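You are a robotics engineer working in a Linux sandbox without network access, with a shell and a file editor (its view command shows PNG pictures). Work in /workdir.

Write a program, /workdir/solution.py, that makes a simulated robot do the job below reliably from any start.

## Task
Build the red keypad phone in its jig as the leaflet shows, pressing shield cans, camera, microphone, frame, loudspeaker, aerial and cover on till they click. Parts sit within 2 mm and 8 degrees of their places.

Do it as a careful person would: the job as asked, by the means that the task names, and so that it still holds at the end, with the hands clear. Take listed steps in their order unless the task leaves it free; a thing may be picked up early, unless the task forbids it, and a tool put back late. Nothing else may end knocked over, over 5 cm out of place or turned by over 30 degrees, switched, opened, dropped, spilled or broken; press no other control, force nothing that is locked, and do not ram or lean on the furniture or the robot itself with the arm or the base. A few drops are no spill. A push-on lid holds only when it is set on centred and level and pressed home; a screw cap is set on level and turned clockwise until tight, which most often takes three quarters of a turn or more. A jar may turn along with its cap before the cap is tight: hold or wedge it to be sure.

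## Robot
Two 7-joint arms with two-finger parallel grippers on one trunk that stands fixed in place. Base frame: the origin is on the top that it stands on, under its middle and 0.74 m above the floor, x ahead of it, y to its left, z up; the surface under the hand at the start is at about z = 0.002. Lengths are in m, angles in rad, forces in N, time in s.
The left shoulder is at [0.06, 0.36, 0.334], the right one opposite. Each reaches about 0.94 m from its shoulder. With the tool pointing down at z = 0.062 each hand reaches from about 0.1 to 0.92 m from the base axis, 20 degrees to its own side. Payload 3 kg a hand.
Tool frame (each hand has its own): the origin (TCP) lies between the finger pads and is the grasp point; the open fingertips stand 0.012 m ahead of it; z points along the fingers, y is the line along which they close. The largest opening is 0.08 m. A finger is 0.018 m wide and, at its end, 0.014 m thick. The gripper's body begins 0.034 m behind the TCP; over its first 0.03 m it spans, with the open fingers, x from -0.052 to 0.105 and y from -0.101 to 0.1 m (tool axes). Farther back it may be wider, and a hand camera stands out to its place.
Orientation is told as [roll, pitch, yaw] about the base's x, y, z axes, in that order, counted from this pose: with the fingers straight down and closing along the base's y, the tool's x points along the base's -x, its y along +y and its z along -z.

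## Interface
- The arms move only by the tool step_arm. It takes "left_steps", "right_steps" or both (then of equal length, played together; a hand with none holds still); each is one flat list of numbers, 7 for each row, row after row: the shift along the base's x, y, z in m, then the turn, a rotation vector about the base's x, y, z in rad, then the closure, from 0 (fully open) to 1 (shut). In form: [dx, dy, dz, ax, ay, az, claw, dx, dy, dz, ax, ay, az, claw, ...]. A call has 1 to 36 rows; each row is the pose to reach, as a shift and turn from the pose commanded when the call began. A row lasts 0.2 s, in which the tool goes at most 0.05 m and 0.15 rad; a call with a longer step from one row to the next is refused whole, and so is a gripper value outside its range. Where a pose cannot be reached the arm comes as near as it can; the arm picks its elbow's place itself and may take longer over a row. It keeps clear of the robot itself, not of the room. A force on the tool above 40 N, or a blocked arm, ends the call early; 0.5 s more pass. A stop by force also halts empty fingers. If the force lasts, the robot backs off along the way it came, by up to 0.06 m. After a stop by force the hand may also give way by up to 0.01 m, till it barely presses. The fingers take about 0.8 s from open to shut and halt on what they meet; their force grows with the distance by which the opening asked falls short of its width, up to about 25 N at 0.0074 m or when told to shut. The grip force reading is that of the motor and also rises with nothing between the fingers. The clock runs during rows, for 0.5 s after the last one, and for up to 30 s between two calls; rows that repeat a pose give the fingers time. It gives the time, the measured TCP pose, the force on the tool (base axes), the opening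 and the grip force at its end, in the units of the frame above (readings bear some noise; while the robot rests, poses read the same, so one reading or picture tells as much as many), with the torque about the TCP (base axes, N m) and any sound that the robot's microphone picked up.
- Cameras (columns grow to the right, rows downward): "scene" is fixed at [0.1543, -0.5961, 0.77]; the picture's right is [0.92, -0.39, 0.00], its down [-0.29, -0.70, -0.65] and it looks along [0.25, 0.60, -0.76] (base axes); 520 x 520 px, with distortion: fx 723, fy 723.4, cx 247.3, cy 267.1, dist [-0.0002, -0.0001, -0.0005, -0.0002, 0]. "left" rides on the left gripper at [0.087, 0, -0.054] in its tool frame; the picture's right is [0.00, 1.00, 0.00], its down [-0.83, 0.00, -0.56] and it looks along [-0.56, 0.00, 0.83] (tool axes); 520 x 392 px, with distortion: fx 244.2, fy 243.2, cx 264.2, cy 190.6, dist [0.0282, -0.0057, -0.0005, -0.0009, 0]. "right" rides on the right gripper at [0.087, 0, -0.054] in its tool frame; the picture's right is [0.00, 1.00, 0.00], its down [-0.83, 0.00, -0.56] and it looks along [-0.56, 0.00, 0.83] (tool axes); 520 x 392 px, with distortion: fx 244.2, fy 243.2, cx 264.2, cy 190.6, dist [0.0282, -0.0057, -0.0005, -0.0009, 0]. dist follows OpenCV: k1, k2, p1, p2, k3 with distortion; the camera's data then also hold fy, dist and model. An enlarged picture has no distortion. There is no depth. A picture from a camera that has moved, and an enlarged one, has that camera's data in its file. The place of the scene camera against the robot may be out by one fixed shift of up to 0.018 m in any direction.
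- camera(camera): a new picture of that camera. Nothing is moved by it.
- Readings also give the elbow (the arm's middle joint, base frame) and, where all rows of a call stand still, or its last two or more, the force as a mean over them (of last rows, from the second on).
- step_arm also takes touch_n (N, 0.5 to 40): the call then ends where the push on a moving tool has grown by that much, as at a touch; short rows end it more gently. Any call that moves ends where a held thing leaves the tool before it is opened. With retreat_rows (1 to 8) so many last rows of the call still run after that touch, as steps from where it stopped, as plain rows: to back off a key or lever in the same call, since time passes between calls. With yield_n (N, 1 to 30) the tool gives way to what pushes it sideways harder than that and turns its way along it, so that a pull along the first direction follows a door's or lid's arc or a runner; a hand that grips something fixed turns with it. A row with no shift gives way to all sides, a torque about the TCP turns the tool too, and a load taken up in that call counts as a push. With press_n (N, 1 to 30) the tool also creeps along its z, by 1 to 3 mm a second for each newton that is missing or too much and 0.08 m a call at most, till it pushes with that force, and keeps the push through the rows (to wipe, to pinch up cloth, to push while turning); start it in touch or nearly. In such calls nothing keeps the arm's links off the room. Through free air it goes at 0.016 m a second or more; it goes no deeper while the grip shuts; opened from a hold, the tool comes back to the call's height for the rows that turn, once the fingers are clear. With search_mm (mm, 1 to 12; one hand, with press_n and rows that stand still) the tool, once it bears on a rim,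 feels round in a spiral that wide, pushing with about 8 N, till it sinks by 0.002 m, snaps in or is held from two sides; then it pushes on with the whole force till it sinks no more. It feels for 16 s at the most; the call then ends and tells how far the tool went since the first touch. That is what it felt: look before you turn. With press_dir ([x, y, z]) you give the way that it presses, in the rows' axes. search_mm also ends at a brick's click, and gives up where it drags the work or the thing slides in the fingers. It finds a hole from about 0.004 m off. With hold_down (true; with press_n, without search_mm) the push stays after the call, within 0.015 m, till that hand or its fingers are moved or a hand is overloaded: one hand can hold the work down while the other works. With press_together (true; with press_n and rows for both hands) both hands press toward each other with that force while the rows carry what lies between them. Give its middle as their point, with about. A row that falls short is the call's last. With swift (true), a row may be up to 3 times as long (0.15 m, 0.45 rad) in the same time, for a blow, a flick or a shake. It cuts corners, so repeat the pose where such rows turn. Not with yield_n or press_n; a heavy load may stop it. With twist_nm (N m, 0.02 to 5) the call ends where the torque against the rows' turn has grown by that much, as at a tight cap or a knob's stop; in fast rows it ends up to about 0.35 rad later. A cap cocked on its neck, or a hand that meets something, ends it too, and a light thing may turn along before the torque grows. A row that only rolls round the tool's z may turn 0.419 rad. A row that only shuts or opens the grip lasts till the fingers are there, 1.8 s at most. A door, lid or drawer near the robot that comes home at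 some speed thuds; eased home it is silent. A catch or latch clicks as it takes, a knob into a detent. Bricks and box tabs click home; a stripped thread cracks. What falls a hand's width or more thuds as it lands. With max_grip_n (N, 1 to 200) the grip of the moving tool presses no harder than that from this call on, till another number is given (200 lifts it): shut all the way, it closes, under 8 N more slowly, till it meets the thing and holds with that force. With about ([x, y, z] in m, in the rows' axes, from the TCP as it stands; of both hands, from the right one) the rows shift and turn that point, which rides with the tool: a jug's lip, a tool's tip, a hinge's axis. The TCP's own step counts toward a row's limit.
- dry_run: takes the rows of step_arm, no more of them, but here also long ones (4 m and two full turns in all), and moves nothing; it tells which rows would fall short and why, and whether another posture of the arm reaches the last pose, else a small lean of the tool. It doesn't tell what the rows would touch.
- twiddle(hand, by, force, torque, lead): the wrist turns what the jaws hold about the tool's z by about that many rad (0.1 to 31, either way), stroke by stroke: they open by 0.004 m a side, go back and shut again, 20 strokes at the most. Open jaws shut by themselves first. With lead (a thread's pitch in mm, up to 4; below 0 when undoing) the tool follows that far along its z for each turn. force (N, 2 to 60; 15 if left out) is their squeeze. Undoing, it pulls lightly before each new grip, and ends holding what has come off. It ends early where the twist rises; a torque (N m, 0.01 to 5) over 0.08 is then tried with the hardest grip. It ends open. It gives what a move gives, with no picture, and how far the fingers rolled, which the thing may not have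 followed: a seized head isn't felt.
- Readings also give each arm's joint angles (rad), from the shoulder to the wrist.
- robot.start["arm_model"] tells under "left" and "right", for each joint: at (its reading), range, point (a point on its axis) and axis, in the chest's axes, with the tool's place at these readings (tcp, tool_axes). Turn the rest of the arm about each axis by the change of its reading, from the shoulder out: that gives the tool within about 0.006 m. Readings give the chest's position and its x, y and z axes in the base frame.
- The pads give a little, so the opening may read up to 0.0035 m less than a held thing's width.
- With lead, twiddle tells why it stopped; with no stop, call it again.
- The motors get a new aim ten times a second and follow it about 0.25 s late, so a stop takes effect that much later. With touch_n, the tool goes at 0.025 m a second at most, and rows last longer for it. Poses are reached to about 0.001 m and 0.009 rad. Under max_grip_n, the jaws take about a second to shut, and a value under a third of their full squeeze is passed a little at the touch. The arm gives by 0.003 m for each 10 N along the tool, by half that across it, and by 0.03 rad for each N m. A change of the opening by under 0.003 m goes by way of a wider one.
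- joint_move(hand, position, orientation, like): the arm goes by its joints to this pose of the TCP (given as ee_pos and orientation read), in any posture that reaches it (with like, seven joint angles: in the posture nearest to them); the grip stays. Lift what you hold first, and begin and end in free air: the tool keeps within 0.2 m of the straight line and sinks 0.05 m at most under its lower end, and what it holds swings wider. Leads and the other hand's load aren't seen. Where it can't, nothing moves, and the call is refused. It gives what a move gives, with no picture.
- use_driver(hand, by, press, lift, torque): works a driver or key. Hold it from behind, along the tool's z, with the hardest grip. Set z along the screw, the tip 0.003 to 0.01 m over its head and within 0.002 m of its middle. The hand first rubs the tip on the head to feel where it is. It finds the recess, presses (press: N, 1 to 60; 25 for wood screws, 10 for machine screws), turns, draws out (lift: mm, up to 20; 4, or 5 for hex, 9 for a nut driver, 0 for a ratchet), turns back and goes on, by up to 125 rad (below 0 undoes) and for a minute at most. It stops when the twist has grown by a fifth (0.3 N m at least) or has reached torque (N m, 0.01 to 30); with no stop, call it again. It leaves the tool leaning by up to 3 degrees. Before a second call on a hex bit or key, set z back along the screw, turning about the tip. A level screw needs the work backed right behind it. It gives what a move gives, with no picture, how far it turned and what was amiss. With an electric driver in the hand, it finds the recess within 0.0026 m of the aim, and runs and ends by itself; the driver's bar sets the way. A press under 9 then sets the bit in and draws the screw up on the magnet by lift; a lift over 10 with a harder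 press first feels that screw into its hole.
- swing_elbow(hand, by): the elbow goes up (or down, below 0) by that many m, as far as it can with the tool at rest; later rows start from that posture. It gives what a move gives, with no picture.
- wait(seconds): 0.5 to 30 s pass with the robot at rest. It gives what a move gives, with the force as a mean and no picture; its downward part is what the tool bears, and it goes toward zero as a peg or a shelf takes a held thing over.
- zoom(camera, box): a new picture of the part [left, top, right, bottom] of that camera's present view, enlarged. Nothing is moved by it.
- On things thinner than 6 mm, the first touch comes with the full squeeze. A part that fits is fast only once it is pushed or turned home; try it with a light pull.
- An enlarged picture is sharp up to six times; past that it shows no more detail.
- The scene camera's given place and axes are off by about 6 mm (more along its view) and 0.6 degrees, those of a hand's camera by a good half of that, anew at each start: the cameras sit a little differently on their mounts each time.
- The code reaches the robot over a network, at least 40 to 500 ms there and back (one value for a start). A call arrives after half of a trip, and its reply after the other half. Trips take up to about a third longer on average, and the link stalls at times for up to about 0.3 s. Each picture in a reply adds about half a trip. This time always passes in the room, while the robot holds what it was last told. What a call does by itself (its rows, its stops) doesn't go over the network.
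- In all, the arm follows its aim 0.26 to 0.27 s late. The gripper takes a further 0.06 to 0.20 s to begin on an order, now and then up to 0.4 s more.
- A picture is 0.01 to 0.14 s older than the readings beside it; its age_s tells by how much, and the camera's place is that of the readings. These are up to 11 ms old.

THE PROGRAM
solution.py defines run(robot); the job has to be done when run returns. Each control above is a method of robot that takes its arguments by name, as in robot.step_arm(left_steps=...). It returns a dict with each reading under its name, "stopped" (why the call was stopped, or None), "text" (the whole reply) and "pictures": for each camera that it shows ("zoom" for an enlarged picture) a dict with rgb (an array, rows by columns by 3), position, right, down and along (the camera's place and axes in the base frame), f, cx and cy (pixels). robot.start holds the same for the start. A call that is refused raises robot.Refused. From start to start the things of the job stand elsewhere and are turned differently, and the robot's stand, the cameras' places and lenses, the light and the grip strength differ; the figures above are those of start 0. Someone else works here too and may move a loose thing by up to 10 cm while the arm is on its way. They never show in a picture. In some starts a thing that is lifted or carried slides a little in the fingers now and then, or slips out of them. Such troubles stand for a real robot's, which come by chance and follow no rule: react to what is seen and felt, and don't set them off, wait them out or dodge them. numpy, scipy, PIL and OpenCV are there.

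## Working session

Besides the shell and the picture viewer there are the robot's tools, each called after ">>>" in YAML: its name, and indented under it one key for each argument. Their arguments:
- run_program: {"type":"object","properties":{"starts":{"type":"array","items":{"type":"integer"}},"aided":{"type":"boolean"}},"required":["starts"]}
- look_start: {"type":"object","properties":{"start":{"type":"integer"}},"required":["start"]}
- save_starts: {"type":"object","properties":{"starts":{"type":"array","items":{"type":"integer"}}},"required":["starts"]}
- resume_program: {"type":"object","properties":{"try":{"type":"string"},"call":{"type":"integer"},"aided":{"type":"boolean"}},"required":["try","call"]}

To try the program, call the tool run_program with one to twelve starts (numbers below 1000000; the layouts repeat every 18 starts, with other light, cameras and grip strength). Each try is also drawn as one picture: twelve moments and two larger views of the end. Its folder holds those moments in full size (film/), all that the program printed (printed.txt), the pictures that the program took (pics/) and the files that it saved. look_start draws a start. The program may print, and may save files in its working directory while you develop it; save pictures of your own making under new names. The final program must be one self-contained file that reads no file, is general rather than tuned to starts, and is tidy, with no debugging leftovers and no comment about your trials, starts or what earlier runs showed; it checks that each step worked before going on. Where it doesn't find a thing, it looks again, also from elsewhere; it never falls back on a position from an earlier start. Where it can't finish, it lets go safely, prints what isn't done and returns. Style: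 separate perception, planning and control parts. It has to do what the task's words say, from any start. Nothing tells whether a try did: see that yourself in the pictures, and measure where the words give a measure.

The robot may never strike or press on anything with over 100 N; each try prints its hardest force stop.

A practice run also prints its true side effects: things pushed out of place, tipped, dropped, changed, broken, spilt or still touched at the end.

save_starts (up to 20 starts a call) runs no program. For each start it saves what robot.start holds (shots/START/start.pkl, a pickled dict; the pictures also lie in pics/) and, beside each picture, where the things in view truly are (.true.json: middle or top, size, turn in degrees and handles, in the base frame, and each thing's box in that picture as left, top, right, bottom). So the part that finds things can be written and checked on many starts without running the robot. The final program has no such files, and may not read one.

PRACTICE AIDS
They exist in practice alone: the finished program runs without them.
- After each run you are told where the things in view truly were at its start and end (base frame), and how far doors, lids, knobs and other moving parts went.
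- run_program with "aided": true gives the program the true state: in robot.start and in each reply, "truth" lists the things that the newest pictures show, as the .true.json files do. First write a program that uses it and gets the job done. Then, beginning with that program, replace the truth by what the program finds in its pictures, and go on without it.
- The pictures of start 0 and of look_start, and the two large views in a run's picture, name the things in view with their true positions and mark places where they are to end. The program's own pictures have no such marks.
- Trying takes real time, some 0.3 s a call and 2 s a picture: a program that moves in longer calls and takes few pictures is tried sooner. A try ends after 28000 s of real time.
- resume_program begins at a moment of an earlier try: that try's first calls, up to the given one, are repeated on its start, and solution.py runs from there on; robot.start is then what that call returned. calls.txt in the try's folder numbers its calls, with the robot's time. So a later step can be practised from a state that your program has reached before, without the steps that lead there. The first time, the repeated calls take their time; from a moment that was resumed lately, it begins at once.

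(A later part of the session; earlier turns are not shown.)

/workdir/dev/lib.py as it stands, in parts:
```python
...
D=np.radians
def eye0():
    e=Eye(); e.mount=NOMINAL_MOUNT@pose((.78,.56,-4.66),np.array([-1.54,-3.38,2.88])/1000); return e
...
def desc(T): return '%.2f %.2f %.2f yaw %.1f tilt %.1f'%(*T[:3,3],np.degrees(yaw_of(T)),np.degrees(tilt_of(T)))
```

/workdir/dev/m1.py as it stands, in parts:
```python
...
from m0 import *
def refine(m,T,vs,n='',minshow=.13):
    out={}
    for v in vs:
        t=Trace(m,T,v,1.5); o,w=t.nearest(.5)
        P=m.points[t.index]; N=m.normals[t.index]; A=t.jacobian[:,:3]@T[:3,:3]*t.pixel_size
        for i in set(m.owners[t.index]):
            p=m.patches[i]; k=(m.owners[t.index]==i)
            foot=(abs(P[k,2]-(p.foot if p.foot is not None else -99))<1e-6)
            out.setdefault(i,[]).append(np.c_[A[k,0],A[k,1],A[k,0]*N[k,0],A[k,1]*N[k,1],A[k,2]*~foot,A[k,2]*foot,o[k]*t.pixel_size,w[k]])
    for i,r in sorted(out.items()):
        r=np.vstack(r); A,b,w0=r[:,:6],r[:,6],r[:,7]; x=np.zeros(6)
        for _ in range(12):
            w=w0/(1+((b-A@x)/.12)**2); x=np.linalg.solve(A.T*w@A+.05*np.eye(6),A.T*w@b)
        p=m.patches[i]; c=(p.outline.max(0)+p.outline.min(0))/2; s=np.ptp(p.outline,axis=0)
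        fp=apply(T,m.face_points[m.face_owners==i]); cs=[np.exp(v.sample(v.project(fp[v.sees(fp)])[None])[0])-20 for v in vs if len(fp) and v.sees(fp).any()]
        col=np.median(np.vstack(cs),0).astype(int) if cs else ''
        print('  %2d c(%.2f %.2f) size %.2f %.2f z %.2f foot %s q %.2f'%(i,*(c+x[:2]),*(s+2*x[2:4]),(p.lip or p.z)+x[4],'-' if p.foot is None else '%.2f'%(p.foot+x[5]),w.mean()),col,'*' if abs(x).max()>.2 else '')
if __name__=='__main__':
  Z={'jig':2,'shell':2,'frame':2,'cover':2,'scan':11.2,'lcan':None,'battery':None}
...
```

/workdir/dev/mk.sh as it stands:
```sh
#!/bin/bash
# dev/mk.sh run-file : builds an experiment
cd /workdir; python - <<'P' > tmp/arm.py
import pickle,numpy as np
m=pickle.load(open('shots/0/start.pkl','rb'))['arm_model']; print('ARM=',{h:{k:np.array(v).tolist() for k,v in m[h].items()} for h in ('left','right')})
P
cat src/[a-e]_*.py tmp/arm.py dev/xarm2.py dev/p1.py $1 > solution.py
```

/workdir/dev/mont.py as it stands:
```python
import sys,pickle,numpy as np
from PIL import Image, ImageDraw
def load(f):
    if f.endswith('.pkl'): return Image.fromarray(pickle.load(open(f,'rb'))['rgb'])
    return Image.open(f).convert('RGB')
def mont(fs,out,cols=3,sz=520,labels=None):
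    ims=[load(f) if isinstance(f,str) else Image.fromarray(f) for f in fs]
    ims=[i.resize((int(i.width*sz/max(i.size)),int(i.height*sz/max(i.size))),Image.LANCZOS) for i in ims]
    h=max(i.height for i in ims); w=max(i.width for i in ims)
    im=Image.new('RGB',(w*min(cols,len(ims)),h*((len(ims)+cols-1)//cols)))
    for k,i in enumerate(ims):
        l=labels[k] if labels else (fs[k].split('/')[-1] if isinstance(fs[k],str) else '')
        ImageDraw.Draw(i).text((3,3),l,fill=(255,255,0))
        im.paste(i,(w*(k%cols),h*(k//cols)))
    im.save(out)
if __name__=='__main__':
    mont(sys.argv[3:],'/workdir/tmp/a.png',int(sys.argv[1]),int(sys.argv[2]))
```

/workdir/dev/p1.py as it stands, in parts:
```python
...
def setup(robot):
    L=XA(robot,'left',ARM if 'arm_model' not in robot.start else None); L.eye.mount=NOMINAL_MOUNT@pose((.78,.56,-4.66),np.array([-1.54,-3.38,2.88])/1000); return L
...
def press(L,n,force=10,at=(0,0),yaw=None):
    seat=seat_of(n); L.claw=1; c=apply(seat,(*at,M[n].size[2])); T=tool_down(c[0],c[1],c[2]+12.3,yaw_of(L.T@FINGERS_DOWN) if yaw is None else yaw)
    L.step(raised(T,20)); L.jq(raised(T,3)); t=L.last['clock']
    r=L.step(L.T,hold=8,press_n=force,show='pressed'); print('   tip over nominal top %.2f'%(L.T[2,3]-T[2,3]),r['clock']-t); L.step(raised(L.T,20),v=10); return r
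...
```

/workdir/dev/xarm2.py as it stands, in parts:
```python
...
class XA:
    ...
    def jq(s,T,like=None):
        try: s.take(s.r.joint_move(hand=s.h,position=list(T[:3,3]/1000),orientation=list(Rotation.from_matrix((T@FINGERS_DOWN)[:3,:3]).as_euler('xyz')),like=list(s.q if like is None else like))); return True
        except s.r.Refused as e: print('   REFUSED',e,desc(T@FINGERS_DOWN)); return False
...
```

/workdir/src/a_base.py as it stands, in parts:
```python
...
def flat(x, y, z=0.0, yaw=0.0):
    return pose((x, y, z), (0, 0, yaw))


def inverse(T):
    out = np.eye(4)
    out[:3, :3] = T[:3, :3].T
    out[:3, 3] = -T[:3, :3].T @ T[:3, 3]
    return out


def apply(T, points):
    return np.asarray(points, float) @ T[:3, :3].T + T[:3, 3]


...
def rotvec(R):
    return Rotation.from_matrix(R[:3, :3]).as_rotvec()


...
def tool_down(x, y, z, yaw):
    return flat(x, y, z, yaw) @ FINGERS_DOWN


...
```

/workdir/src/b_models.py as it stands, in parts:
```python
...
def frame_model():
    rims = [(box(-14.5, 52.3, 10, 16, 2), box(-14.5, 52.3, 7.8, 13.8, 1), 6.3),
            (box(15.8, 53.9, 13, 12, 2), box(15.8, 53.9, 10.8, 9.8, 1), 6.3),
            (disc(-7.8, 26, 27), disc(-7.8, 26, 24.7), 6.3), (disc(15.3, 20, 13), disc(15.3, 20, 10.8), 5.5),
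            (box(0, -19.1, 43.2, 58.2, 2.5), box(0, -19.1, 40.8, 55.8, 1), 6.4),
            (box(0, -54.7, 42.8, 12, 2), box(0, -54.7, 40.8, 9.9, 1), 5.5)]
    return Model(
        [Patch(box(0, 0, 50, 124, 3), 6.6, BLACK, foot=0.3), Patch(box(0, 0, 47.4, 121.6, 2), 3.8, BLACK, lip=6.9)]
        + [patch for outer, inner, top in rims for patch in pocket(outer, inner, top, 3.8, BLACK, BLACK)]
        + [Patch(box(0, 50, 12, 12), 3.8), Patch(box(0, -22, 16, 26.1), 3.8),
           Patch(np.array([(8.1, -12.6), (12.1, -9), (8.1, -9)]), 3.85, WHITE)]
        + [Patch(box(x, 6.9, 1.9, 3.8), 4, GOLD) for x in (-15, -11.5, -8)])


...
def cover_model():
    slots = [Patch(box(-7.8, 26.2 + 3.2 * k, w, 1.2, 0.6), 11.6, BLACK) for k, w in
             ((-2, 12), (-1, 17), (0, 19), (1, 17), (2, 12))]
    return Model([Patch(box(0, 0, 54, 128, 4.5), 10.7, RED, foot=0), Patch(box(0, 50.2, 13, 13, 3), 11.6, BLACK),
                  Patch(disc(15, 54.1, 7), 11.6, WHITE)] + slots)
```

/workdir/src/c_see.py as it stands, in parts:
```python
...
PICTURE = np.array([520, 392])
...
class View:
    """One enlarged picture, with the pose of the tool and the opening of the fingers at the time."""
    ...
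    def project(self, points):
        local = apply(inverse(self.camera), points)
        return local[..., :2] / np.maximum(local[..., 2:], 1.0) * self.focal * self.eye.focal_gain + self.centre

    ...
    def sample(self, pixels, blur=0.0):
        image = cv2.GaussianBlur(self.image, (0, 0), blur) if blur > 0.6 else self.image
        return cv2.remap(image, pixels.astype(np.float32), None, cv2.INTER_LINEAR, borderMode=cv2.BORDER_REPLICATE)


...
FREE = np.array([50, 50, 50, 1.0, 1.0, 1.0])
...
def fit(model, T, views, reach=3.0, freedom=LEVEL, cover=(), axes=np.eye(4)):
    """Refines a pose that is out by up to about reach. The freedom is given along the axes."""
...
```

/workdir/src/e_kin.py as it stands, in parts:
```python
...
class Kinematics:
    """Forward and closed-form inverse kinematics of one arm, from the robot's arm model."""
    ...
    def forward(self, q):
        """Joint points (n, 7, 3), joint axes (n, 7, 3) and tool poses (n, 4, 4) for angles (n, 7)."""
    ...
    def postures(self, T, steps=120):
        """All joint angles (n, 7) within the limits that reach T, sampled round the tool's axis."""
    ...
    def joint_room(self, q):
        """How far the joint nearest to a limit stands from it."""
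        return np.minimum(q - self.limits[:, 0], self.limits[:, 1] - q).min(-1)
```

View /workdir/tmp/a.png

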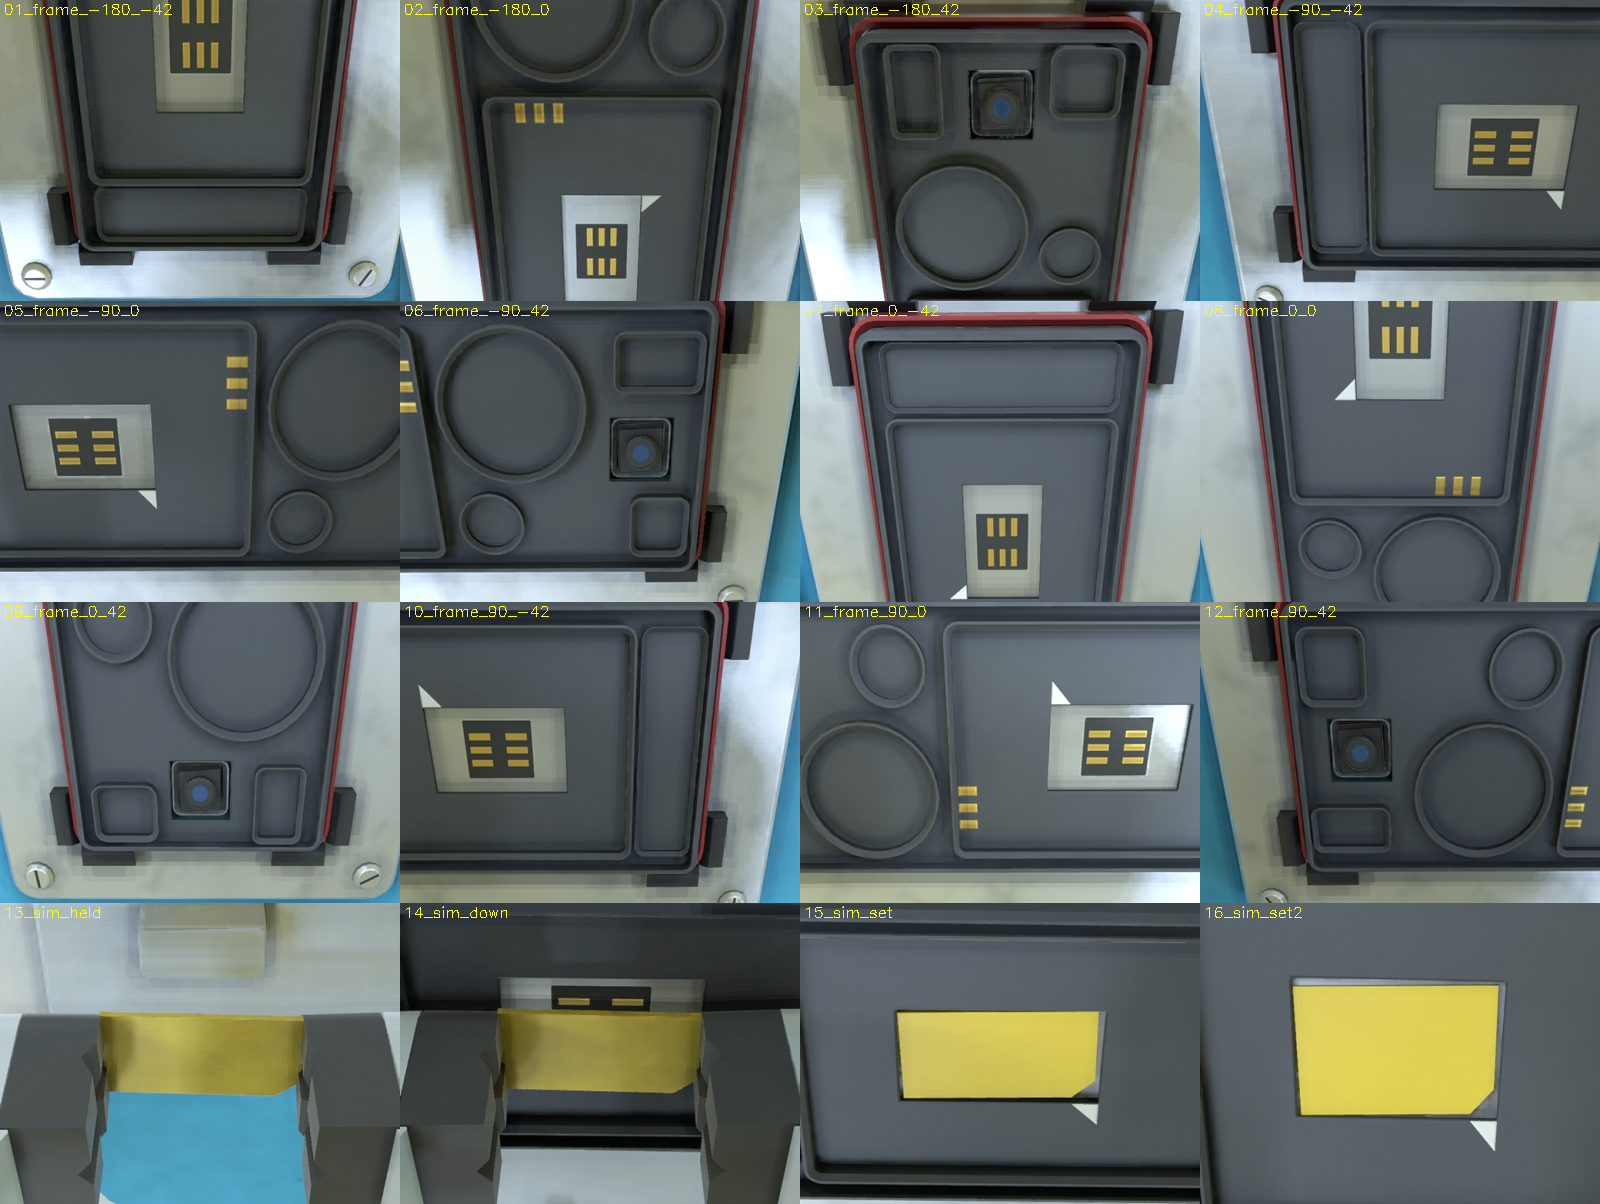

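```bash
cd /workdir && cat >> dev/lib.py <<'E'
def loadv2(f,eye):
    p=pickle.load(open(f,'rb')); v=View(p,eye,p['tool'],1000*p['width']); v.name=f.split('/')[-1]; return v
def ortho(v,T,x0,x1,y0,y1,z,res=.1):
    g=np.mgrid[y1:y0:-res,x0:x1:res]; P=apply(T,np.dstack([g[1],g[0],np.full(g[0].shape,z)])); px=v.project(P)
    ok=np.all((px>0)&(px<PICTURE-1),-1); return v.sample(px),ok
E
cat > dev/f1.py <<'E'
import sys; sys.path.insert(0,'dev')
from lib import *
src=open('dev/m1.py').read(); exec(src[src.index('def refine'):src.index("if __name__")])
vs=[loadv2(f,eye0()) for f in sorted(glob.glob('runs/023_start0/*_frame_*.pkl'))]
m=frame_model(); f=fit(m,flat(315.05,19.61,18.1,D(-90)),vs,1.5,FREE); T=f.pose; print(desc(T),f.support); refine(m,T,vs)
ims=[]
for z in (3.8,5.5,6.6):
    A=0;W=0
    for v in vs:
        im,ok=ortho(v,T,-28,28,-65,65,z,.125); g=im.mean(-1); g=cv2.GaussianBlur(g,(0,0),1); e=np.hypot(*np.gradient(g)); ok=cv2.erode(ok.astype('u1'),np.ones((7,7)))>0; A=A+e*ok; W=W+ok
    im=np.clip(A/np.maximum(W,1)*6000,0,255).astype('u1'); im=np.dstack([im]*3).copy()
    for x in range(-25,26,5):
        for y in range(-60,61,5): cv2.circle(im,(int((x+28)*8),int((65-y)*8)),1,(255,0,0),-1)
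    ims.append(im)
Image.fromarray(np.hstack(ims)).save('tmp/a.png')
E
python dev/f1.py
```

```text
314.93 19.66 18.25 yaw -90.0 tilt 0.3 0.6669214103889466
   0 c(0.04 -0.03) size 50.07 124.24 z 6.16 foot 0.30 q 0.47  *
   1 c(-0.00 -0.06) size 47.32 121.42 z 7.05 foot - q 0.51 [48 55 58] 
   2 c(-14.51 52.44) size 9.72 16.03 z 6.20 foot - q 0.35  
   3 c(-14.53 52.33) size 8.19 14.03 z 5.47 foot - q 0.33 [38 43 45] 
   4 c(15.80 54.02) size 13.14 11.89 z 6.29 foot - q 0.36  
   5 c(15.78 53.85) size 11.41 10.14 z 5.36 foot - q 0.33 [45 52 54] *
   6 c(-7.96 26.05) size 27.08 27.22 z 6.37 foot - q 0.45  
   7 c(-7.91 26.02) size 24.61 24.51 z 5.57 foot - q 0.39 [50 58 61] *
   8 c(14.94 20.06) size 12.71 13.07 z 5.44 foot - q 0.30  *
   9 c(14.98 19.97) size 11.45 10.99 z 3.99 foot - q 0.30 [53 61 66] *
  10 c(-0.01 -19.06) size 43.05 58.17 z 6.55 foot - q 0.51  
  11 c(-0.01 -19.11) size 40.61 55.70 z 5.86 foot - q 0.40 [54 61 65] *
  12 c(-0.02 -54.69) size 42.56 11.86 z 5.28 foot - q 0.46  *
  13 c(-0.03 -54.61) size 40.37 9.66 z 5.13 foot - q 0.32 [53 60 66] *
  14 c(0.03 49.98) size 11.67 11.78 z 4.31 foot - q 0.51  *
  15 c(-0.01 -22.08) size 15.87 25.97 z 3.84 foot - q 0.53  
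  16 c(10.15 -10.88) size 4.00 3.56 z 3.93 foot - q 0.56  
  17 c(-14.97 6.85) size 1.76 3.79 z 4.15 foot - q 0.63 [153 132  55] 
  18 c(-11.48 6.84) size 1.78 3.79 z 4.17 foot - q 0.63  
  19 c(-8.00 6.84) size 1.78 3.80 z 4.16 foot - q 0.61  
```

View /workdir/tmp/a.png

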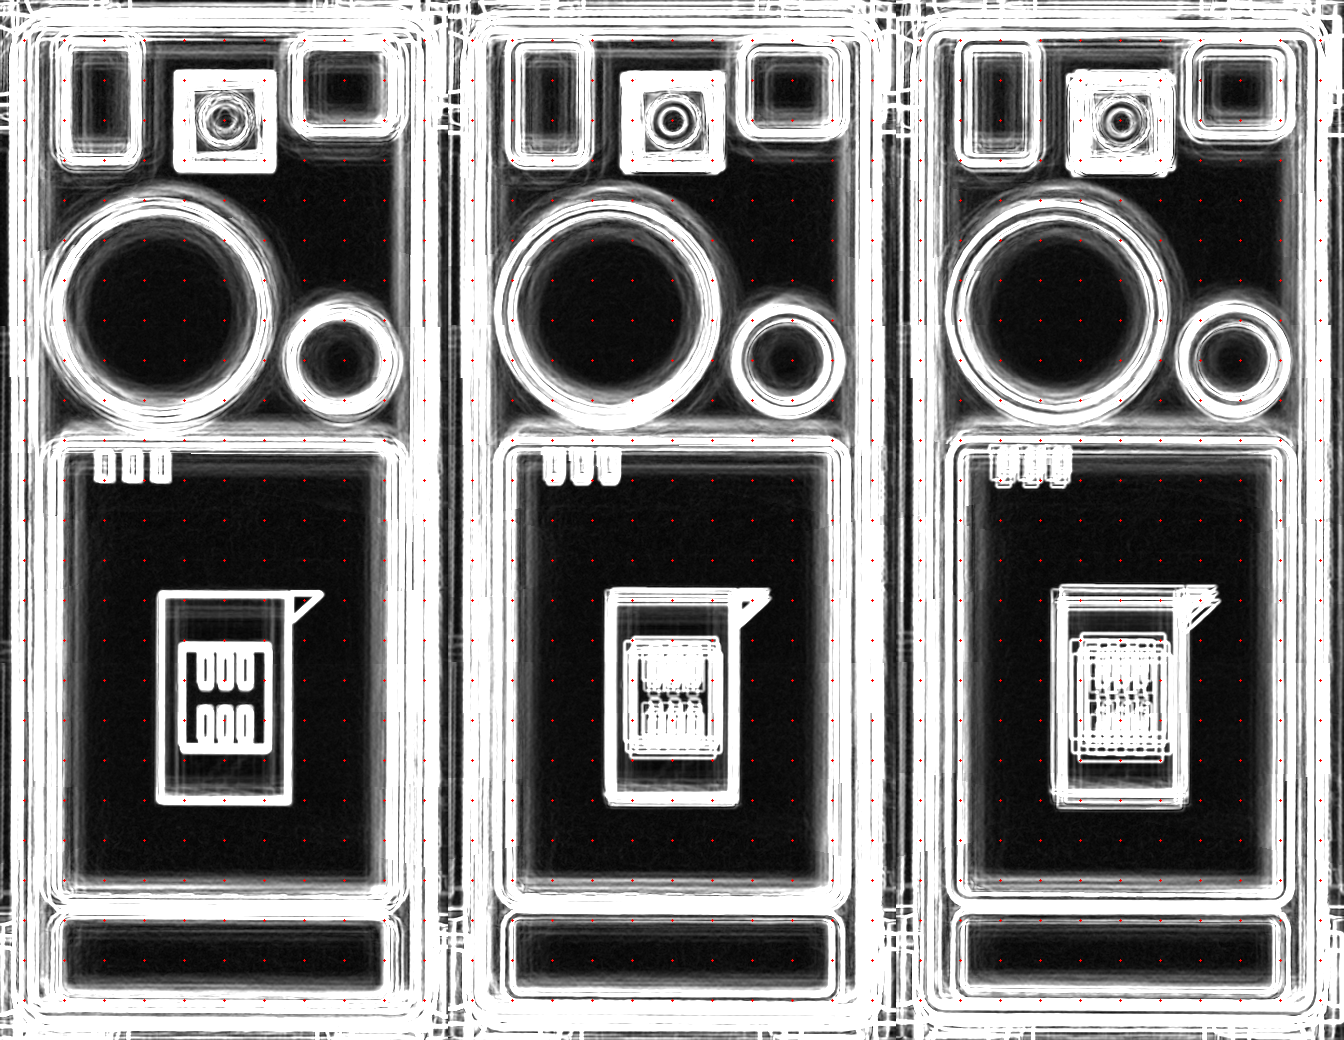

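```bash
cd /workdir
sed -i 's/disc(-7.8, 26, 27), disc(-7.8, 26, 24.7), 6.3), (disc(15.3, 20, 13), disc(15.3, 20, 10.8), 5.5)/disc(-8, 26, 27.1), disc(-8, 26, 24.6), 6.4), (disc(15, 20, 12.9), disc(15, 20, 10.8), 5.5)/; s/box(-7.8, 26.2/box(-7.8, 26.2/' src/b_models.py
cat > tmp/r.py <<'E'
def run(robot):
    R=XA(robot,'right');L=setup(robot)
    def tr(A,name,T):
        Q=A.K.postures(T); like=Q[np.argmin(abs(Q[:,2])+abs(Q[:,4]))]; t=A.last['clock']
        d=T[:3,3]-A.T[:3,3]; w=rotvec(T@inverse(A.T)); r=robot.dry_run(**{A.h+'_steps':[*map(float,d/1000),*map(float,w),0]}); print('DRY',{k:v for k,v in r.items() if k not in('pictures','truth','text')} if name=='table' else r['text'][:200])
        print(name,A.jq(T,like),A.T[:3,3]-T[:3,3],'t %.1f'%(A.last['clock']-t),A.q-like)
    tr(L,'free',tool_down(420,300,100,0)); tr(L,'table',tool_down(420,300,8,0)); tr(L,'free',tool_down(420,300,100,0))
    tr(R,'free',tool_down(430,-200,80,0)); tr(R,'leaflet',tool_down(540,-120,30,D(90))); tr(R,'free',tool_down(430,-200,80,0))
    tr(R,'free',tool_down(400,-250,80,0)); tr(R,'pillar',tool_down(400,-380,60,0)); tr(R,'free',tool_down(400,-250,80,0));tr(R,'past pillar',tool_down(400,-640,80,0))
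    tr(L,'wall',tool_down(450,480,150,0)); tr(L,'wall',tool_down(450,520,150,0))
E
dev/mk.sh tmp/r.py
```

```text
(no output)
```

>>> run_program:
  starts: [0]
  aided: true

```text
start 0: the program ran to its end; ended at 21 s after 24 calls; force stops 5, the hardest at 45 N; side effects: ms pillar tipped; ms pillar was pushed out of place; picture: runs/024_start0/film.png
truly, at the start (base frame, m): front shell middle [0.536, 0.316, 0.006], turned -115.0 degrees; keypad middle [0.234, 0.167, 0.015], turned -111.0 degrees; display middle [0.267, 0.24, 0.015], turned -118.0 degrees; earpiece middle [0.33, -0.062, 0.015], turned -91.0 degrees; circuit board middle [0.3, 0.315, 0.015], turned -112.0 degrees; vibration motor middle [0.282, -0.153, 0.015], turned -91.0 degrees; earphone jack middle [0.281, -0.197, 0.016], turned -91.0 degrees; torch module middle [0.236, -0.058, 0.016], turned -91.0 degrees; sim card middle [0.233, -0.184, 0.013], turned -91.0 degrees; phone battery middle [0.421, -0.309, 0.006], turned 176.0 degrees; large shield can middle [0.353, -0.278, 0.003], turned -134.0 degrees; small shield can middle [0.328, -0.156, 0.012], turned -91.0 degrees; phone camera middle [0.327, -0.198, 0.016], turned -91.0 degrees; microphone middle [0.284, -0.057, 0.014], turned -91.0 degrees; inner frame middle [0.44, 0.156, 0.005], turned -2.0 degrees; round loudspeaker middle [0.283, -0.103, 0.016], turned -91.0 degrees
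truly, at the end (base frame, m): front shell middle [0.536, 0.316, 0.006], turned -115.0 degrees; inner frame middle [0.44, 0.156, 0.005], turned -2.0 degrees; microscope base middle [0.345, -0.595, 0.019], turned -90.0 degrees; microscope head middle [0.315, -0.735, 0.054], turned -6.0 degrees; pillar middle [0.388, -0.525, 0.036], turned 0.0 degrees; eyecup middle [0.485, -0.505, 0.012], turned -90.0 degrees; leaflet middle [0.631, -0.595, 0.135], turned -90.0 degrees; eyecup middle [0.485, -0.43, 0.012], turned -90.0 degrees
DRY every row is in reach
free True [ 0.   0.2 -0.1] t 1.8 [-0.2 -0.   0.2 -0.  -0.   0.   0. ]
DRY {'stopped': None, 'every row is in reach': ''}
    stopped (left hand): F passed its limit at 40 N (t  tip 2.60 xy [421.4 301.5] F [-1.2  1.2  1. ] w 80.00 g 0.1
table True [1.4 1.5 6.6] t 1.6 [ 0.02 -0.03 -0.02  0.    0.01  0.03 -0.01]
DRY every row is in reach
free True [-0.2 -0.1 -0.6] t 1.5 [-0.1   0.    0.11  0.    0.01 -0.01 -0.01]
DRY every row is in reach
free True [-0.5 -0.2 -0.1] t 6.6 [-0.05 -0.    0.04  0.   -0.02 -0.    0.02]
DRY every row is in reach
    stopped (right hand): F passed its limit at 40 N (  tip 37.10 xy [ 509.3 -144.4] F [-1.8  0.4 -0.3] w 79.80 g 0.0
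leaflet True [-30.7 -24.4  19.1] t 2.4 [-0.04 -0.12  0.02  0.15 -0.03 -0.03  0.48]
DRY every row is in reach
free True [0.3 0.2 0.1] t 2.2 [ 0.06  0.   -0.05 -0.    0.01 -0.   -0.  ]
DRY every row is in reach
free True [-0.5 -0.3  0.7] t 1.1 [ 0.07 -0.   -0.06  0.    0.   -0.   -0.  ]
DRY every row is in reach
    stopped (right hand): F passed its limit at 40 N (  tip 55.10 xy [ 406.1 -334.3] F [0.2 0.4 0.5] w 79.80 g 0.2
pillar True [ 6.1 45.7  7.1] t 1.4 [ 0.16 -0.02 -0.03 -0.01 -0.04  0.03  0.17]
DRY every row is in reach
free True [ 0.1  0.2 -0.3] t 1.2 [-0.08  0.    0.07  0.   -0.02 -0.    0.02]
DRY every row is in reach
past pillar True [-0.7 -0.1 -0.1] t 2.5 [-0.01 -0.    0.01  0.    0.    0.   -0.  ]
DRY every row is in reach
    stopped (left hand): F passed its limit at 44 N (t  tip 129.20 xy [450.5 449.5] F [-0.7 -3.5  0. ] w 79.90 g 0.0
wall True [  0.5 -30.5  -8.8] t 14.8 [ 0.17  0.01 -0.09  0.02 -0.01 -0.02  0.06]
DRY every row is in reach
    stopped (left hand): F passed its limit at 45 N (t  tip 128.20 xy [449.4 450.6] F [-0.6 -3.3  0.5] w 79.90 g 0.2
wall True [ -0.6 -69.4  -9.8] t 1.2 [-0.45 -0.02  0.62  0.07 -0.   -0.04  0.14]
```

```bash
cd /workdir
cat > dev/k1.py <<'E'
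import sys; sys.path.insert(0,'dev')
from lib import *
import json
s=pickle.load(open('shots/0/start.pkl','rb')); K=Kinematics(s['arm_model']['left'],flat(0,0,334))
print(K.limits.T, K.shoulder,K.upper_arm,K.forearm,K.wrist_back,K.wrist_aside)
for z in (20,120,280):
  for r in (130,160,200,250,280,320,400,500,600,700,780,830,870):
    Q=K.postures(tool_down(60+r,360,z,0),360); out='z %d r %d n %d'%(z,r,len(Q))
    for name,sel in (('std',abs(Q[:,4])<1.57),('flip',abs(Q[:,4])>=1.57)):
        q=Q[sel&(abs(Q[:,0])<1.6)&(abs(Q[:,2])<1.6)]
        if len(q):
            P=K.forward(q)[0]; i=np.argmin(abs(P[:,3,1]-360)+1000*(P[:,3,2]<340)); out+='  | %s %s room %.2f elbow %s'%(name,q[i],K.joint_room(q[i]),P[i,3].astype(int))
    print(out)
for k in range(18):
    s=pickle.load(open('shots/%d/start.pkl'%k,'rb')); th={}
    for f in glob.glob('shots/%d/pics/*.true.json'%k):
        j=json.load(open(f)); j=j if isinstance(j,list) else j.get('things',j)
        for t in j: th[t['name']]=t
    print(k,(1000*np.array(s['left_ee_pos'])).astype(int),(1000*np.array(s['right_ee_pos'])).astype(int),np.array(s['chest position']),{n:tuple(int(1000*x) for x in t.get('middle',t.get('top'))[:2]) for n,t in th.items() if any(w in n for w in('leaf','pillar','goose','micros','knob','eye','stage'))})
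E
python dev/k1.py
```

```text
[[-2.86 -1.73 -2.86  0.1  -2.86 -0.58 -3.65]
 [ 2.86  1.73  2.86  3.04  2.86  3.12  2.08]] [ 60. 360. 334.] 326.61540073915677 392.81952599126225 207.00000000000006 87.99556807021594
z 20 r 130 n 63  | flip [ 0.3   0.27 -0.1   2.96  2.86  0.09 -2.65] room 0.00 elbow [218 319 616]
z 20 r 160 n 146  | flip [ 0.18  0.29 -0.03  2.88  2.86  0.03 -2.71] room 0.00 elbow [227 331 612]
z 20 r 200 n 214  | flip [ 0.07  0.33  0.05  2.76  2.86 -0.05 -2.74] room 0.01 elbow [239 343 606]
z 20 r 250 n 430  | std [ 0.34  0.3  -0.54  3.04 -0.79 -0.22  0.59] room 0.00 elbow [226 345 614]  | flip [-0.02  0.39  0.11  2.61  2.85 -0.15 -2.77] room 0.01 elbow [256 355 594]
z 20 r 280 n 379  | std [-0.    0.26 -0.    3.01  0.   -0.13  0.  ] room 0.02 elbow [220 360 618]  | flip [ 0.06  0.43 -0.14  2.51 -2.85 -0.21 -3.49] room 0.01 elbow [267 358 586]
z 20 r 320 n 337  | std [-0.    0.28 -0.    2.91  0.   -0.05  0.  ] room 0.13 elbow [227 360 614]  | flip [ 0.1   0.5  -0.17  2.38 -2.85 -0.28 -3.47] room 0.01 elbow [281 351 573]
z 20 r 400 n 257  | std [-0.    0.36 -0.    2.67  0.    0.11  0.  ] room 0.36 elbow [249 360 600]  | flip [ 0.14  0.63 -0.2   2.09 -2.86 -0.44 -3.42] room 0.00 elbow [312 341 540]
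z 20 r 500 n 177  | std [-0.    0.5  -0.    2.35  0.    0.29  0.  ] room 0.68 elbow [283 360 571]  | flip [ 1.33  1.36 -1.24  2.23  1.6   1.19 -0.87] room 0.37 elbow [212  73 373]
z 20 r 600 n 145  | std [-0.    0.67 -0.    1.99  0.    0.48  0.  ] room 1.05 elbow [321 360 529]  | flip [ 1.17  1.72 -1.43  1.88  1.76  1.49 -0.73] room 0.01 elbow [256 106 275]
z 20 r 700 n 113  | std [-0.    0.9  -0.    1.53  0.    0.71  0.  ] room 0.82 elbow [359 360 464]  | flip [ 0.88  1.72 -1.48  1.44  1.71  1.46 -0.58] room 0.01 elbow [322 173 279]
z 20 r 780 n 55  | std [-0.    1.21 -0.    0.93  0.    0.99  0.  ] room 0.51 elbow [384 360 366]
z 20 r 830 n 0
z 20 r 870 n 0
z 120 r 130 n 8  | flip [-0.55 -0.26  0.39  3.04 -2.86 -0.36 -3.58] room 0.00 elbow [ 70 329 659]
z 120 r 160 n 108  | flip [-0.71 -0.18  0.58  2.94 -2.86 -0.37 -3.54] room 0.00 elbow [ 97 332 657]
z 120 r 200 n 128  | flip [-1.24 -0.12  1.13  2.82 -2.85 -0.39 -3.53] room 0.01 elbow [129 332 652]
z 120 r 250 n 100  | flip [ 0.99  0.14 -1.08  2.66 -2.85 -0.43 -3.49] room 0.01 elbow [165 332 641]
z 120 r 280 n 166  | std [-0.78 -0.47  1.08  3.04  0.91  0.53 -0.59] room 0.00 elbow [ 34 232 633]  | flip [ 0.69  0.18 -0.78  2.56 -2.86 -0.47 -3.47] room 0.01 elbow [185 331 634]
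z 120 r 320 n 265  | std [-0.   -0.18 -0.    2.98  0.    0.35  0.  ] room 0.06 elbow [ 83 360 659]  | flip [ 0.5   0.26 -0.58  2.43 -2.86 -0.52 -3.46] room 0.01 elbow [210 329 622]
z 120 r 400 n 213  | std [-0.    0.01 -0.    2.73  0.    0.4   0.  ] room 0.31 elbow [146 360 648]  | flip [-1.46 -1.73  1.58  2.6   1.66  1.7  -0.91] room 0.00 elbow [105  40 284]
z 120 r 500 n 183  | std [-0.    0.23 -0.    2.4   0.    0.51  0.  ] room 0.64 elbow [213 360 622]
z 120 r 600 n 155  | std [-0.    0.45 -0.    2.03  0.    0.65  0.  ] room 1.00 elbow [272 360 581]
z 120 r 700 n 115  | std [-0.    0.71 -0.    1.58  0.    0.85  0.  ] room 1.01 elbow [329 360 518]
z 120 r 780 n 65  | std [-0.    1.02 -0.    1.02  0.    1.1   0.  ] room 0.71 elbow [372 360 428]
z 120 r 830 n 0
z 120 r 870 n 0
z 280 r 130 n 0
z 280 r 160 n 0
z 280 r 200 n 24  | std [-0.82 -1.63  0.75  3.04  0.76  1.71 -0.75] room 0.00 elbow [-115   87  375]
z 280 r 250 n 191  | std [-0.   -1.   -0.    3.01  0.    1.13  0.  ] room 0.03 elbow [-160  360  574]
z 280 r 280 n 201  | std [-0.   -0.85 -0.    2.94  0.    1.05  0.  ] room 0.10 elbow [-122  360  604]
z 280 r 320 n 209  | std [-0.   -0.67 -0.    2.84  0.    0.98  0.  ] room 0.20 elbow [-72 360 632]
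z 280 r 400 n 209  | std [-0.   -0.38 -0.    2.62  0.    0.91  0.  ] room 0.42 elbow [ 18 360 657]
z 280 r 500 n 199  | std [-0.   -0.08 -0.    2.31  0.    0.92  0.  ] room 0.73 elbow [117 360 655]
z 280 r 600 n 165  | std [-0.    0.2  -0.    1.94  0.    1.    0.  ] room 1.10 elbow [204 360 626]
z 280 r 700 n 121  | std [-0.    0.52 -0.    1.47  0.    1.15  0.  ] room 1.21 elbow [287 360 568]
z 280 r 780 n 75  | std [-0.    0.91 -0.    0.81  0.    1.42  0.  ] room 0.71 elbow [359 360 463]
z 280 r 830 n 0
z 280 r 870 n 0
0 [523 333 269] [ 546 -142  263] [0.   0.   0.33] {}
1 [561 177 339] [ 587 -276  280] [-0.   -0.    0.33] {}
2 [455 521 349] [541  33 298] [ 0.   -0.    0.33] {}
3 [519 214 291] [ 532 -260  311] [-0.    0.    0.33] {}Traceback (most recent call last):
  File "/workdir/dev/k1.py", line 19, in <module>
    print(k,(1000*np.array(s['left_ee_pos'])).astype(int),(1000*np.array(s['right_ee_pos'])).astype(int),np.array(s['chest position']),{n:tuple(int(1000*x) for x in t.get('middle',t.get('top'))[:2]) for n,t in th.items() if any(w in n for w in('leaf','pillar','goose','micros','knob','eye','stage'))})
                                                                                                                                                                     ~~~~~~~~~~~~~~~~~~~~~~~~~~~~^^^^
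TypeError: 'NoneType' object is not subscriptable
```

```bash
cd /workdir
python - <<'E'
import sys; sys.path.insert(0,'dev')
from lib import *
ims=[]
for k in range(18):
    s=pickle.load(open('shots/%d/start.pkl'%k,'rb'))
    for h in ('left','right'):
        im=s['pictures'][h]['rgb']; ims.append(cv2.resize(im,(208,157),interpolation=cv2.INTER_AREA)); cv2.putText(ims[-1],'%d%s'%(k,h[0]),(2,14),0,.5,(255,0,0),2)
    print(k,(1000*np.array(s['left_ee_pos'])).astype(int),(1000*np.array(s['right_ee_pos'])).astype(int),np.array(s['left_orientation']),np.array(s['pictures']['scene']['position']))
Image.fromarray(np.vstack([np.hstack(ims[i:i+8]+[ims[0]*0]*(8-len(ims[i:i+8]))) for i in range(0,36,8)])).save('tmp/a.png')
print(s['pictures']['left'].keys())
E
```

```text
0 [523 333 269] [ 546 -142  263] [0. 0. 0.] [ 0.15 -0.6   0.77]
1 [561 177 339] [ 587 -276  280] [0. 0. 0.] [-0.05  0.02  0.99]
2 [455 521 349] [541  33 298] [0. 0. 0.] [-0.39 -0.3   1.08]
3 [519 214 291] [ 532 -260  311] [0. 0. 0.] [ 0.07 -0.58  0.75]
4 [417 468 291] [568  98 247] [0. 0. 0.] [-0.06 -0.18  0.79]
5 [607 238 345] [ 523 -286  324] [0. 0. 0.] [ 0.07 -0.58  0.75]
6 [576 188 244] [ 587 -268  258] [0. 0. 0.] [ 0.07 -0.69  0.61]
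7 [431 474 349] [623  79 274] [0. 0. 0.] [-0.04 -0.03  0.87]
8 [636 287 288] [ 476 -233  279] [0. 0. 0.] [-0.02  0.1   1.01]
9 [480 221 295] [ 520 -207  263] [0. 0. 0.] [ 0.02 -0.11  0.97]
10 [531 175 306] [ 593 -310  291] [0. 0. 0.] [ 0.06 -0.13  1.04]
11 [554 276 309] [ 566 -136  289] [0. 0. 0.] [ 0.08 -0.62  0.64]
12 [381 482 303] [607  56 287] [0. 0. 0.] [-0.19 -0.29  1.12]
13 [590 246 281] [ 618 -291  248] [0. 0. 0.] [-0.06 -0.2   1.35]
14 [605 189 244] [ 622 -302  312] [0. 0. 0.] [0.03 0.06 1.05]
15 [568 295 273] [ 619 -226  335] [0. 0. 0.] [0.08 0.14 1.06]
16 [487 314 300] [ 557 -120  265] [0. 0. 0.] [ 0.07 -0.14  0.97]
17 [613 295 345] [ 562 -201  273] [0. 0. 0.] [-0.16 -0.08  1.31]
dict_keys(['position', 'right', 'down', 'along', 'f', 'cx', 'cy', 'fy', 'dist', 'model', 'age_s', 'rgb'])
```

View /workdir/tmp/a.png

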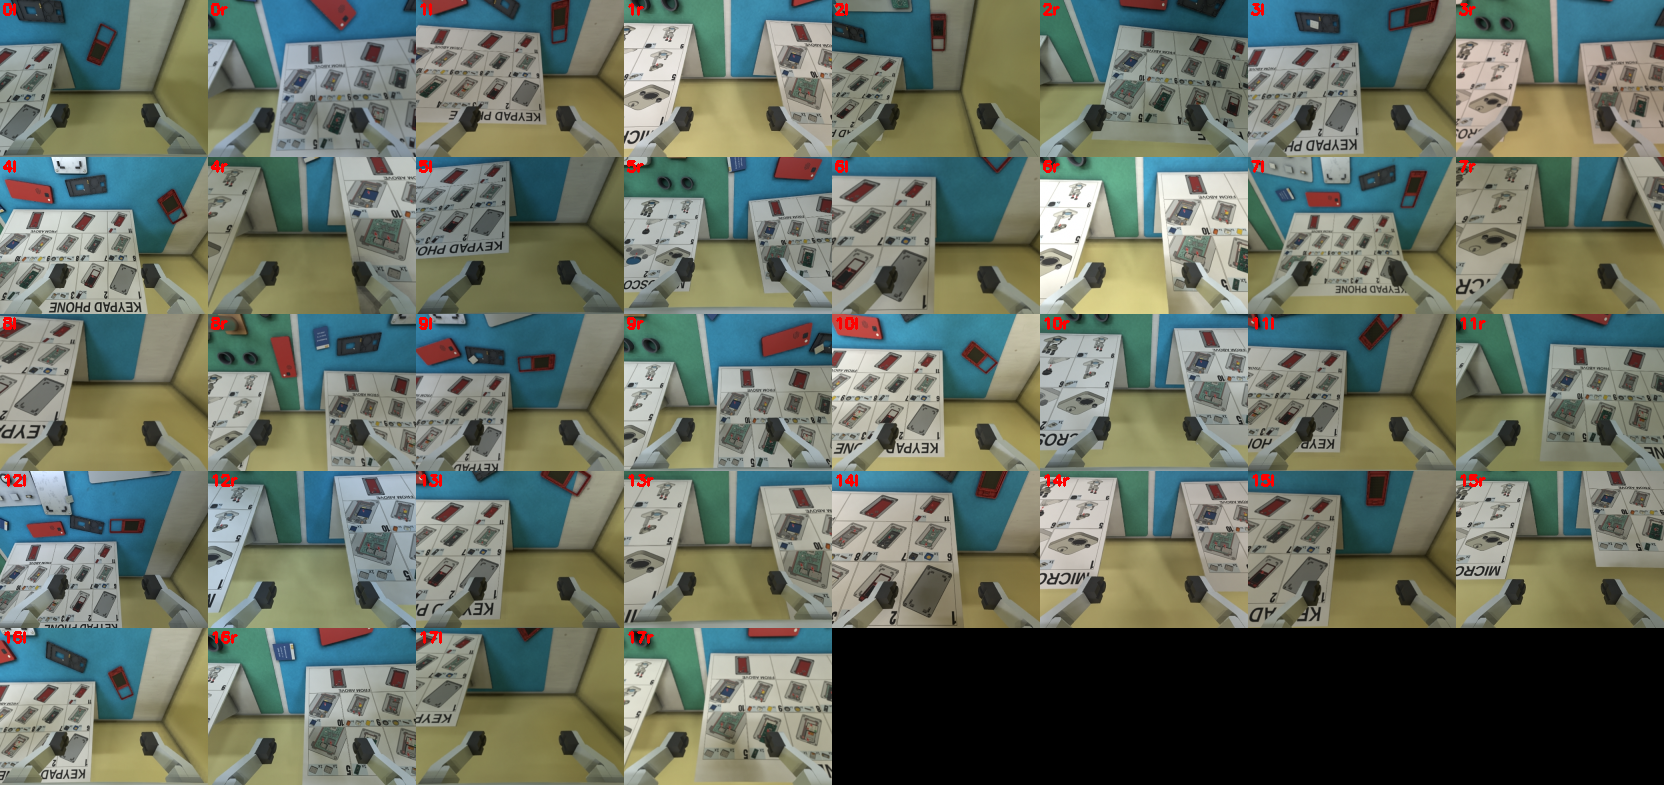

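```bash
cd /workdir && ls runs/024_start0/film runs/019_start0/film | tr '\n' ' '; python dev/mont.py 3 620 shots/13/pics/000_scene.png shots/17/pics/000_scene.png shots/12/pics/000_scene.png runs/024_start0/film/*0[357]*.png
```

```text
runs/019_start0/film: 00_144s.png 01_160s.png 02_178s.png 03_197s.png 04_221s.png 05_246s.png 06_290s.png 07_321s.png 08_357s.png 09_396s.png 10_440s.png 11_468s.png  runs/024_start0/film: 00_0s.png 01_0s.png 02_7s.png 03_7s.png 04_7s.png 05_12s.png 06_12s.png 07_17s.png 08_17s.png 09_17s.png 10_21s.png 11_21s.png 
```

View /workdir/tmp/a.png

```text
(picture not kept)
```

```bash
cd /workdir
python - <<'E'
import sys; sys.path.insert(0,'dev')
from lib import *
s=pickle.load(open('shots/0/start.pkl','rb'))
for h in ('left','right'):
    K=Kinematics(s['arm_model'][h],flat(0,0,334)); P,A,T=K.forward(np.array([0,.3,0,2.4,0,.4,0])); print(P[0].round(),A[0].round(2),T[0].round(2),K.limits.T)
print({k:(v if k not in('pictures','arm_model','text') else '..') for k,v in s.items()})
E
```

```text
[[ 60. 360. 334.]
 [ 60. 360. 334.]
 [153. 360. 636.]
 [232. 360. 612.]
 [471. 360. 300.]
 [471. 360. 300.]
 [563. 360. 196.]] [[ 0.    0.   -1.  ]
 [ 0.    1.    0.  ]
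 [-0.3  -0.   -0.96]
 [ 0.    1.   -0.  ]
 [-0.43  0.    0.9 ]
 [ 0.    1.    0.  ]
 [-0.04 -0.    1.  ]] [[ -1.     0.     0.04 567.5 ]
 [  0.     1.     0.   359.97]
 [ -0.04   0.    -1.    96.5 ]
 [  0.     0.     0.     1.  ]] [[-2.86 -1.73 -2.86  0.1  -2.86 -0.58 -3.65]
 [ 2.86  1.73  2.86  3.04  2.86  3.12  2.08]]
[[  60. -360.  334.]
 [  60. -360.  334.]
 [ 153. -360.  636.]
 [ 232. -360.  612.]
 [ 471. -360.  300.]
 [ 471. -360.  300.]
 [ 563. -360.  196.]] [[ 0.    0.    1.  ]
 [ 0.    1.    0.  ]
 [ 0.3   0.    0.96]
 [-0.    1.    0.  ]
 [ 0.43 -0.   -0.9 ]
 [ 0.    1.    0.  ]
 [ 0.04 -0.   -1.  ]] [[  -1.      0.      0.04  567.41]
 [   0.      1.     -0.   -360.01]
 [  -0.04   -0.     -1.     96.46]
 [   0.      0.      0.      1.  ]] [[-2.86 -1.73 -2.86  0.1  -2.86 -0.58 -3.65]
 [ 2.86  1.73  2.86  3.04  2.86  3.12  2.08]]
{'stopped': None, 'text': '..', 'clock': 0.0, 'left_ee_pos': [0.5237, 0.3333, 0.269], 'left_orientation': [0.0, 0.0, 0.0], 'left_contact_force': [-0.8, -0.7, 0.5], 'left_torque': [-0.01, 0.0, 0.0], 'left_width': 0.0802, 'left_grasp_force': 0.1, 'left_joint angles': [-0.012, -0.166, 0.07, 2.435, 0.016, 0.874, 0.047], 'left_elbow': [0.0857, 0.3547, 0.6605], 'right_ee_pos': [0.546, -0.1425, 0.2639], 'right_orientation': [0.0, 0.0, 0.0], 'right_contact_force': [-0.6, 0.9, 0.6], 'right_torque': [0.03, 0.03, 0.03], 'right_width': 0.0798, 'right_grasp_force': 0.1, 'right_joint angles': [0.34, 0.035, 0.08, 2.213, -0.003, 0.895, 0.422], 'right_elbow': [0.1459, -0.3226, 0.6459], 'chest position': [0.0001, 0.0, 0.3342], 'chest axes': [[1.0, 0.0, 0.0], [0.0, 1.0, 0.0], [0.0, 0.0, 1.0]], 'pictures': '..', 'arm_model': '..'}
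```

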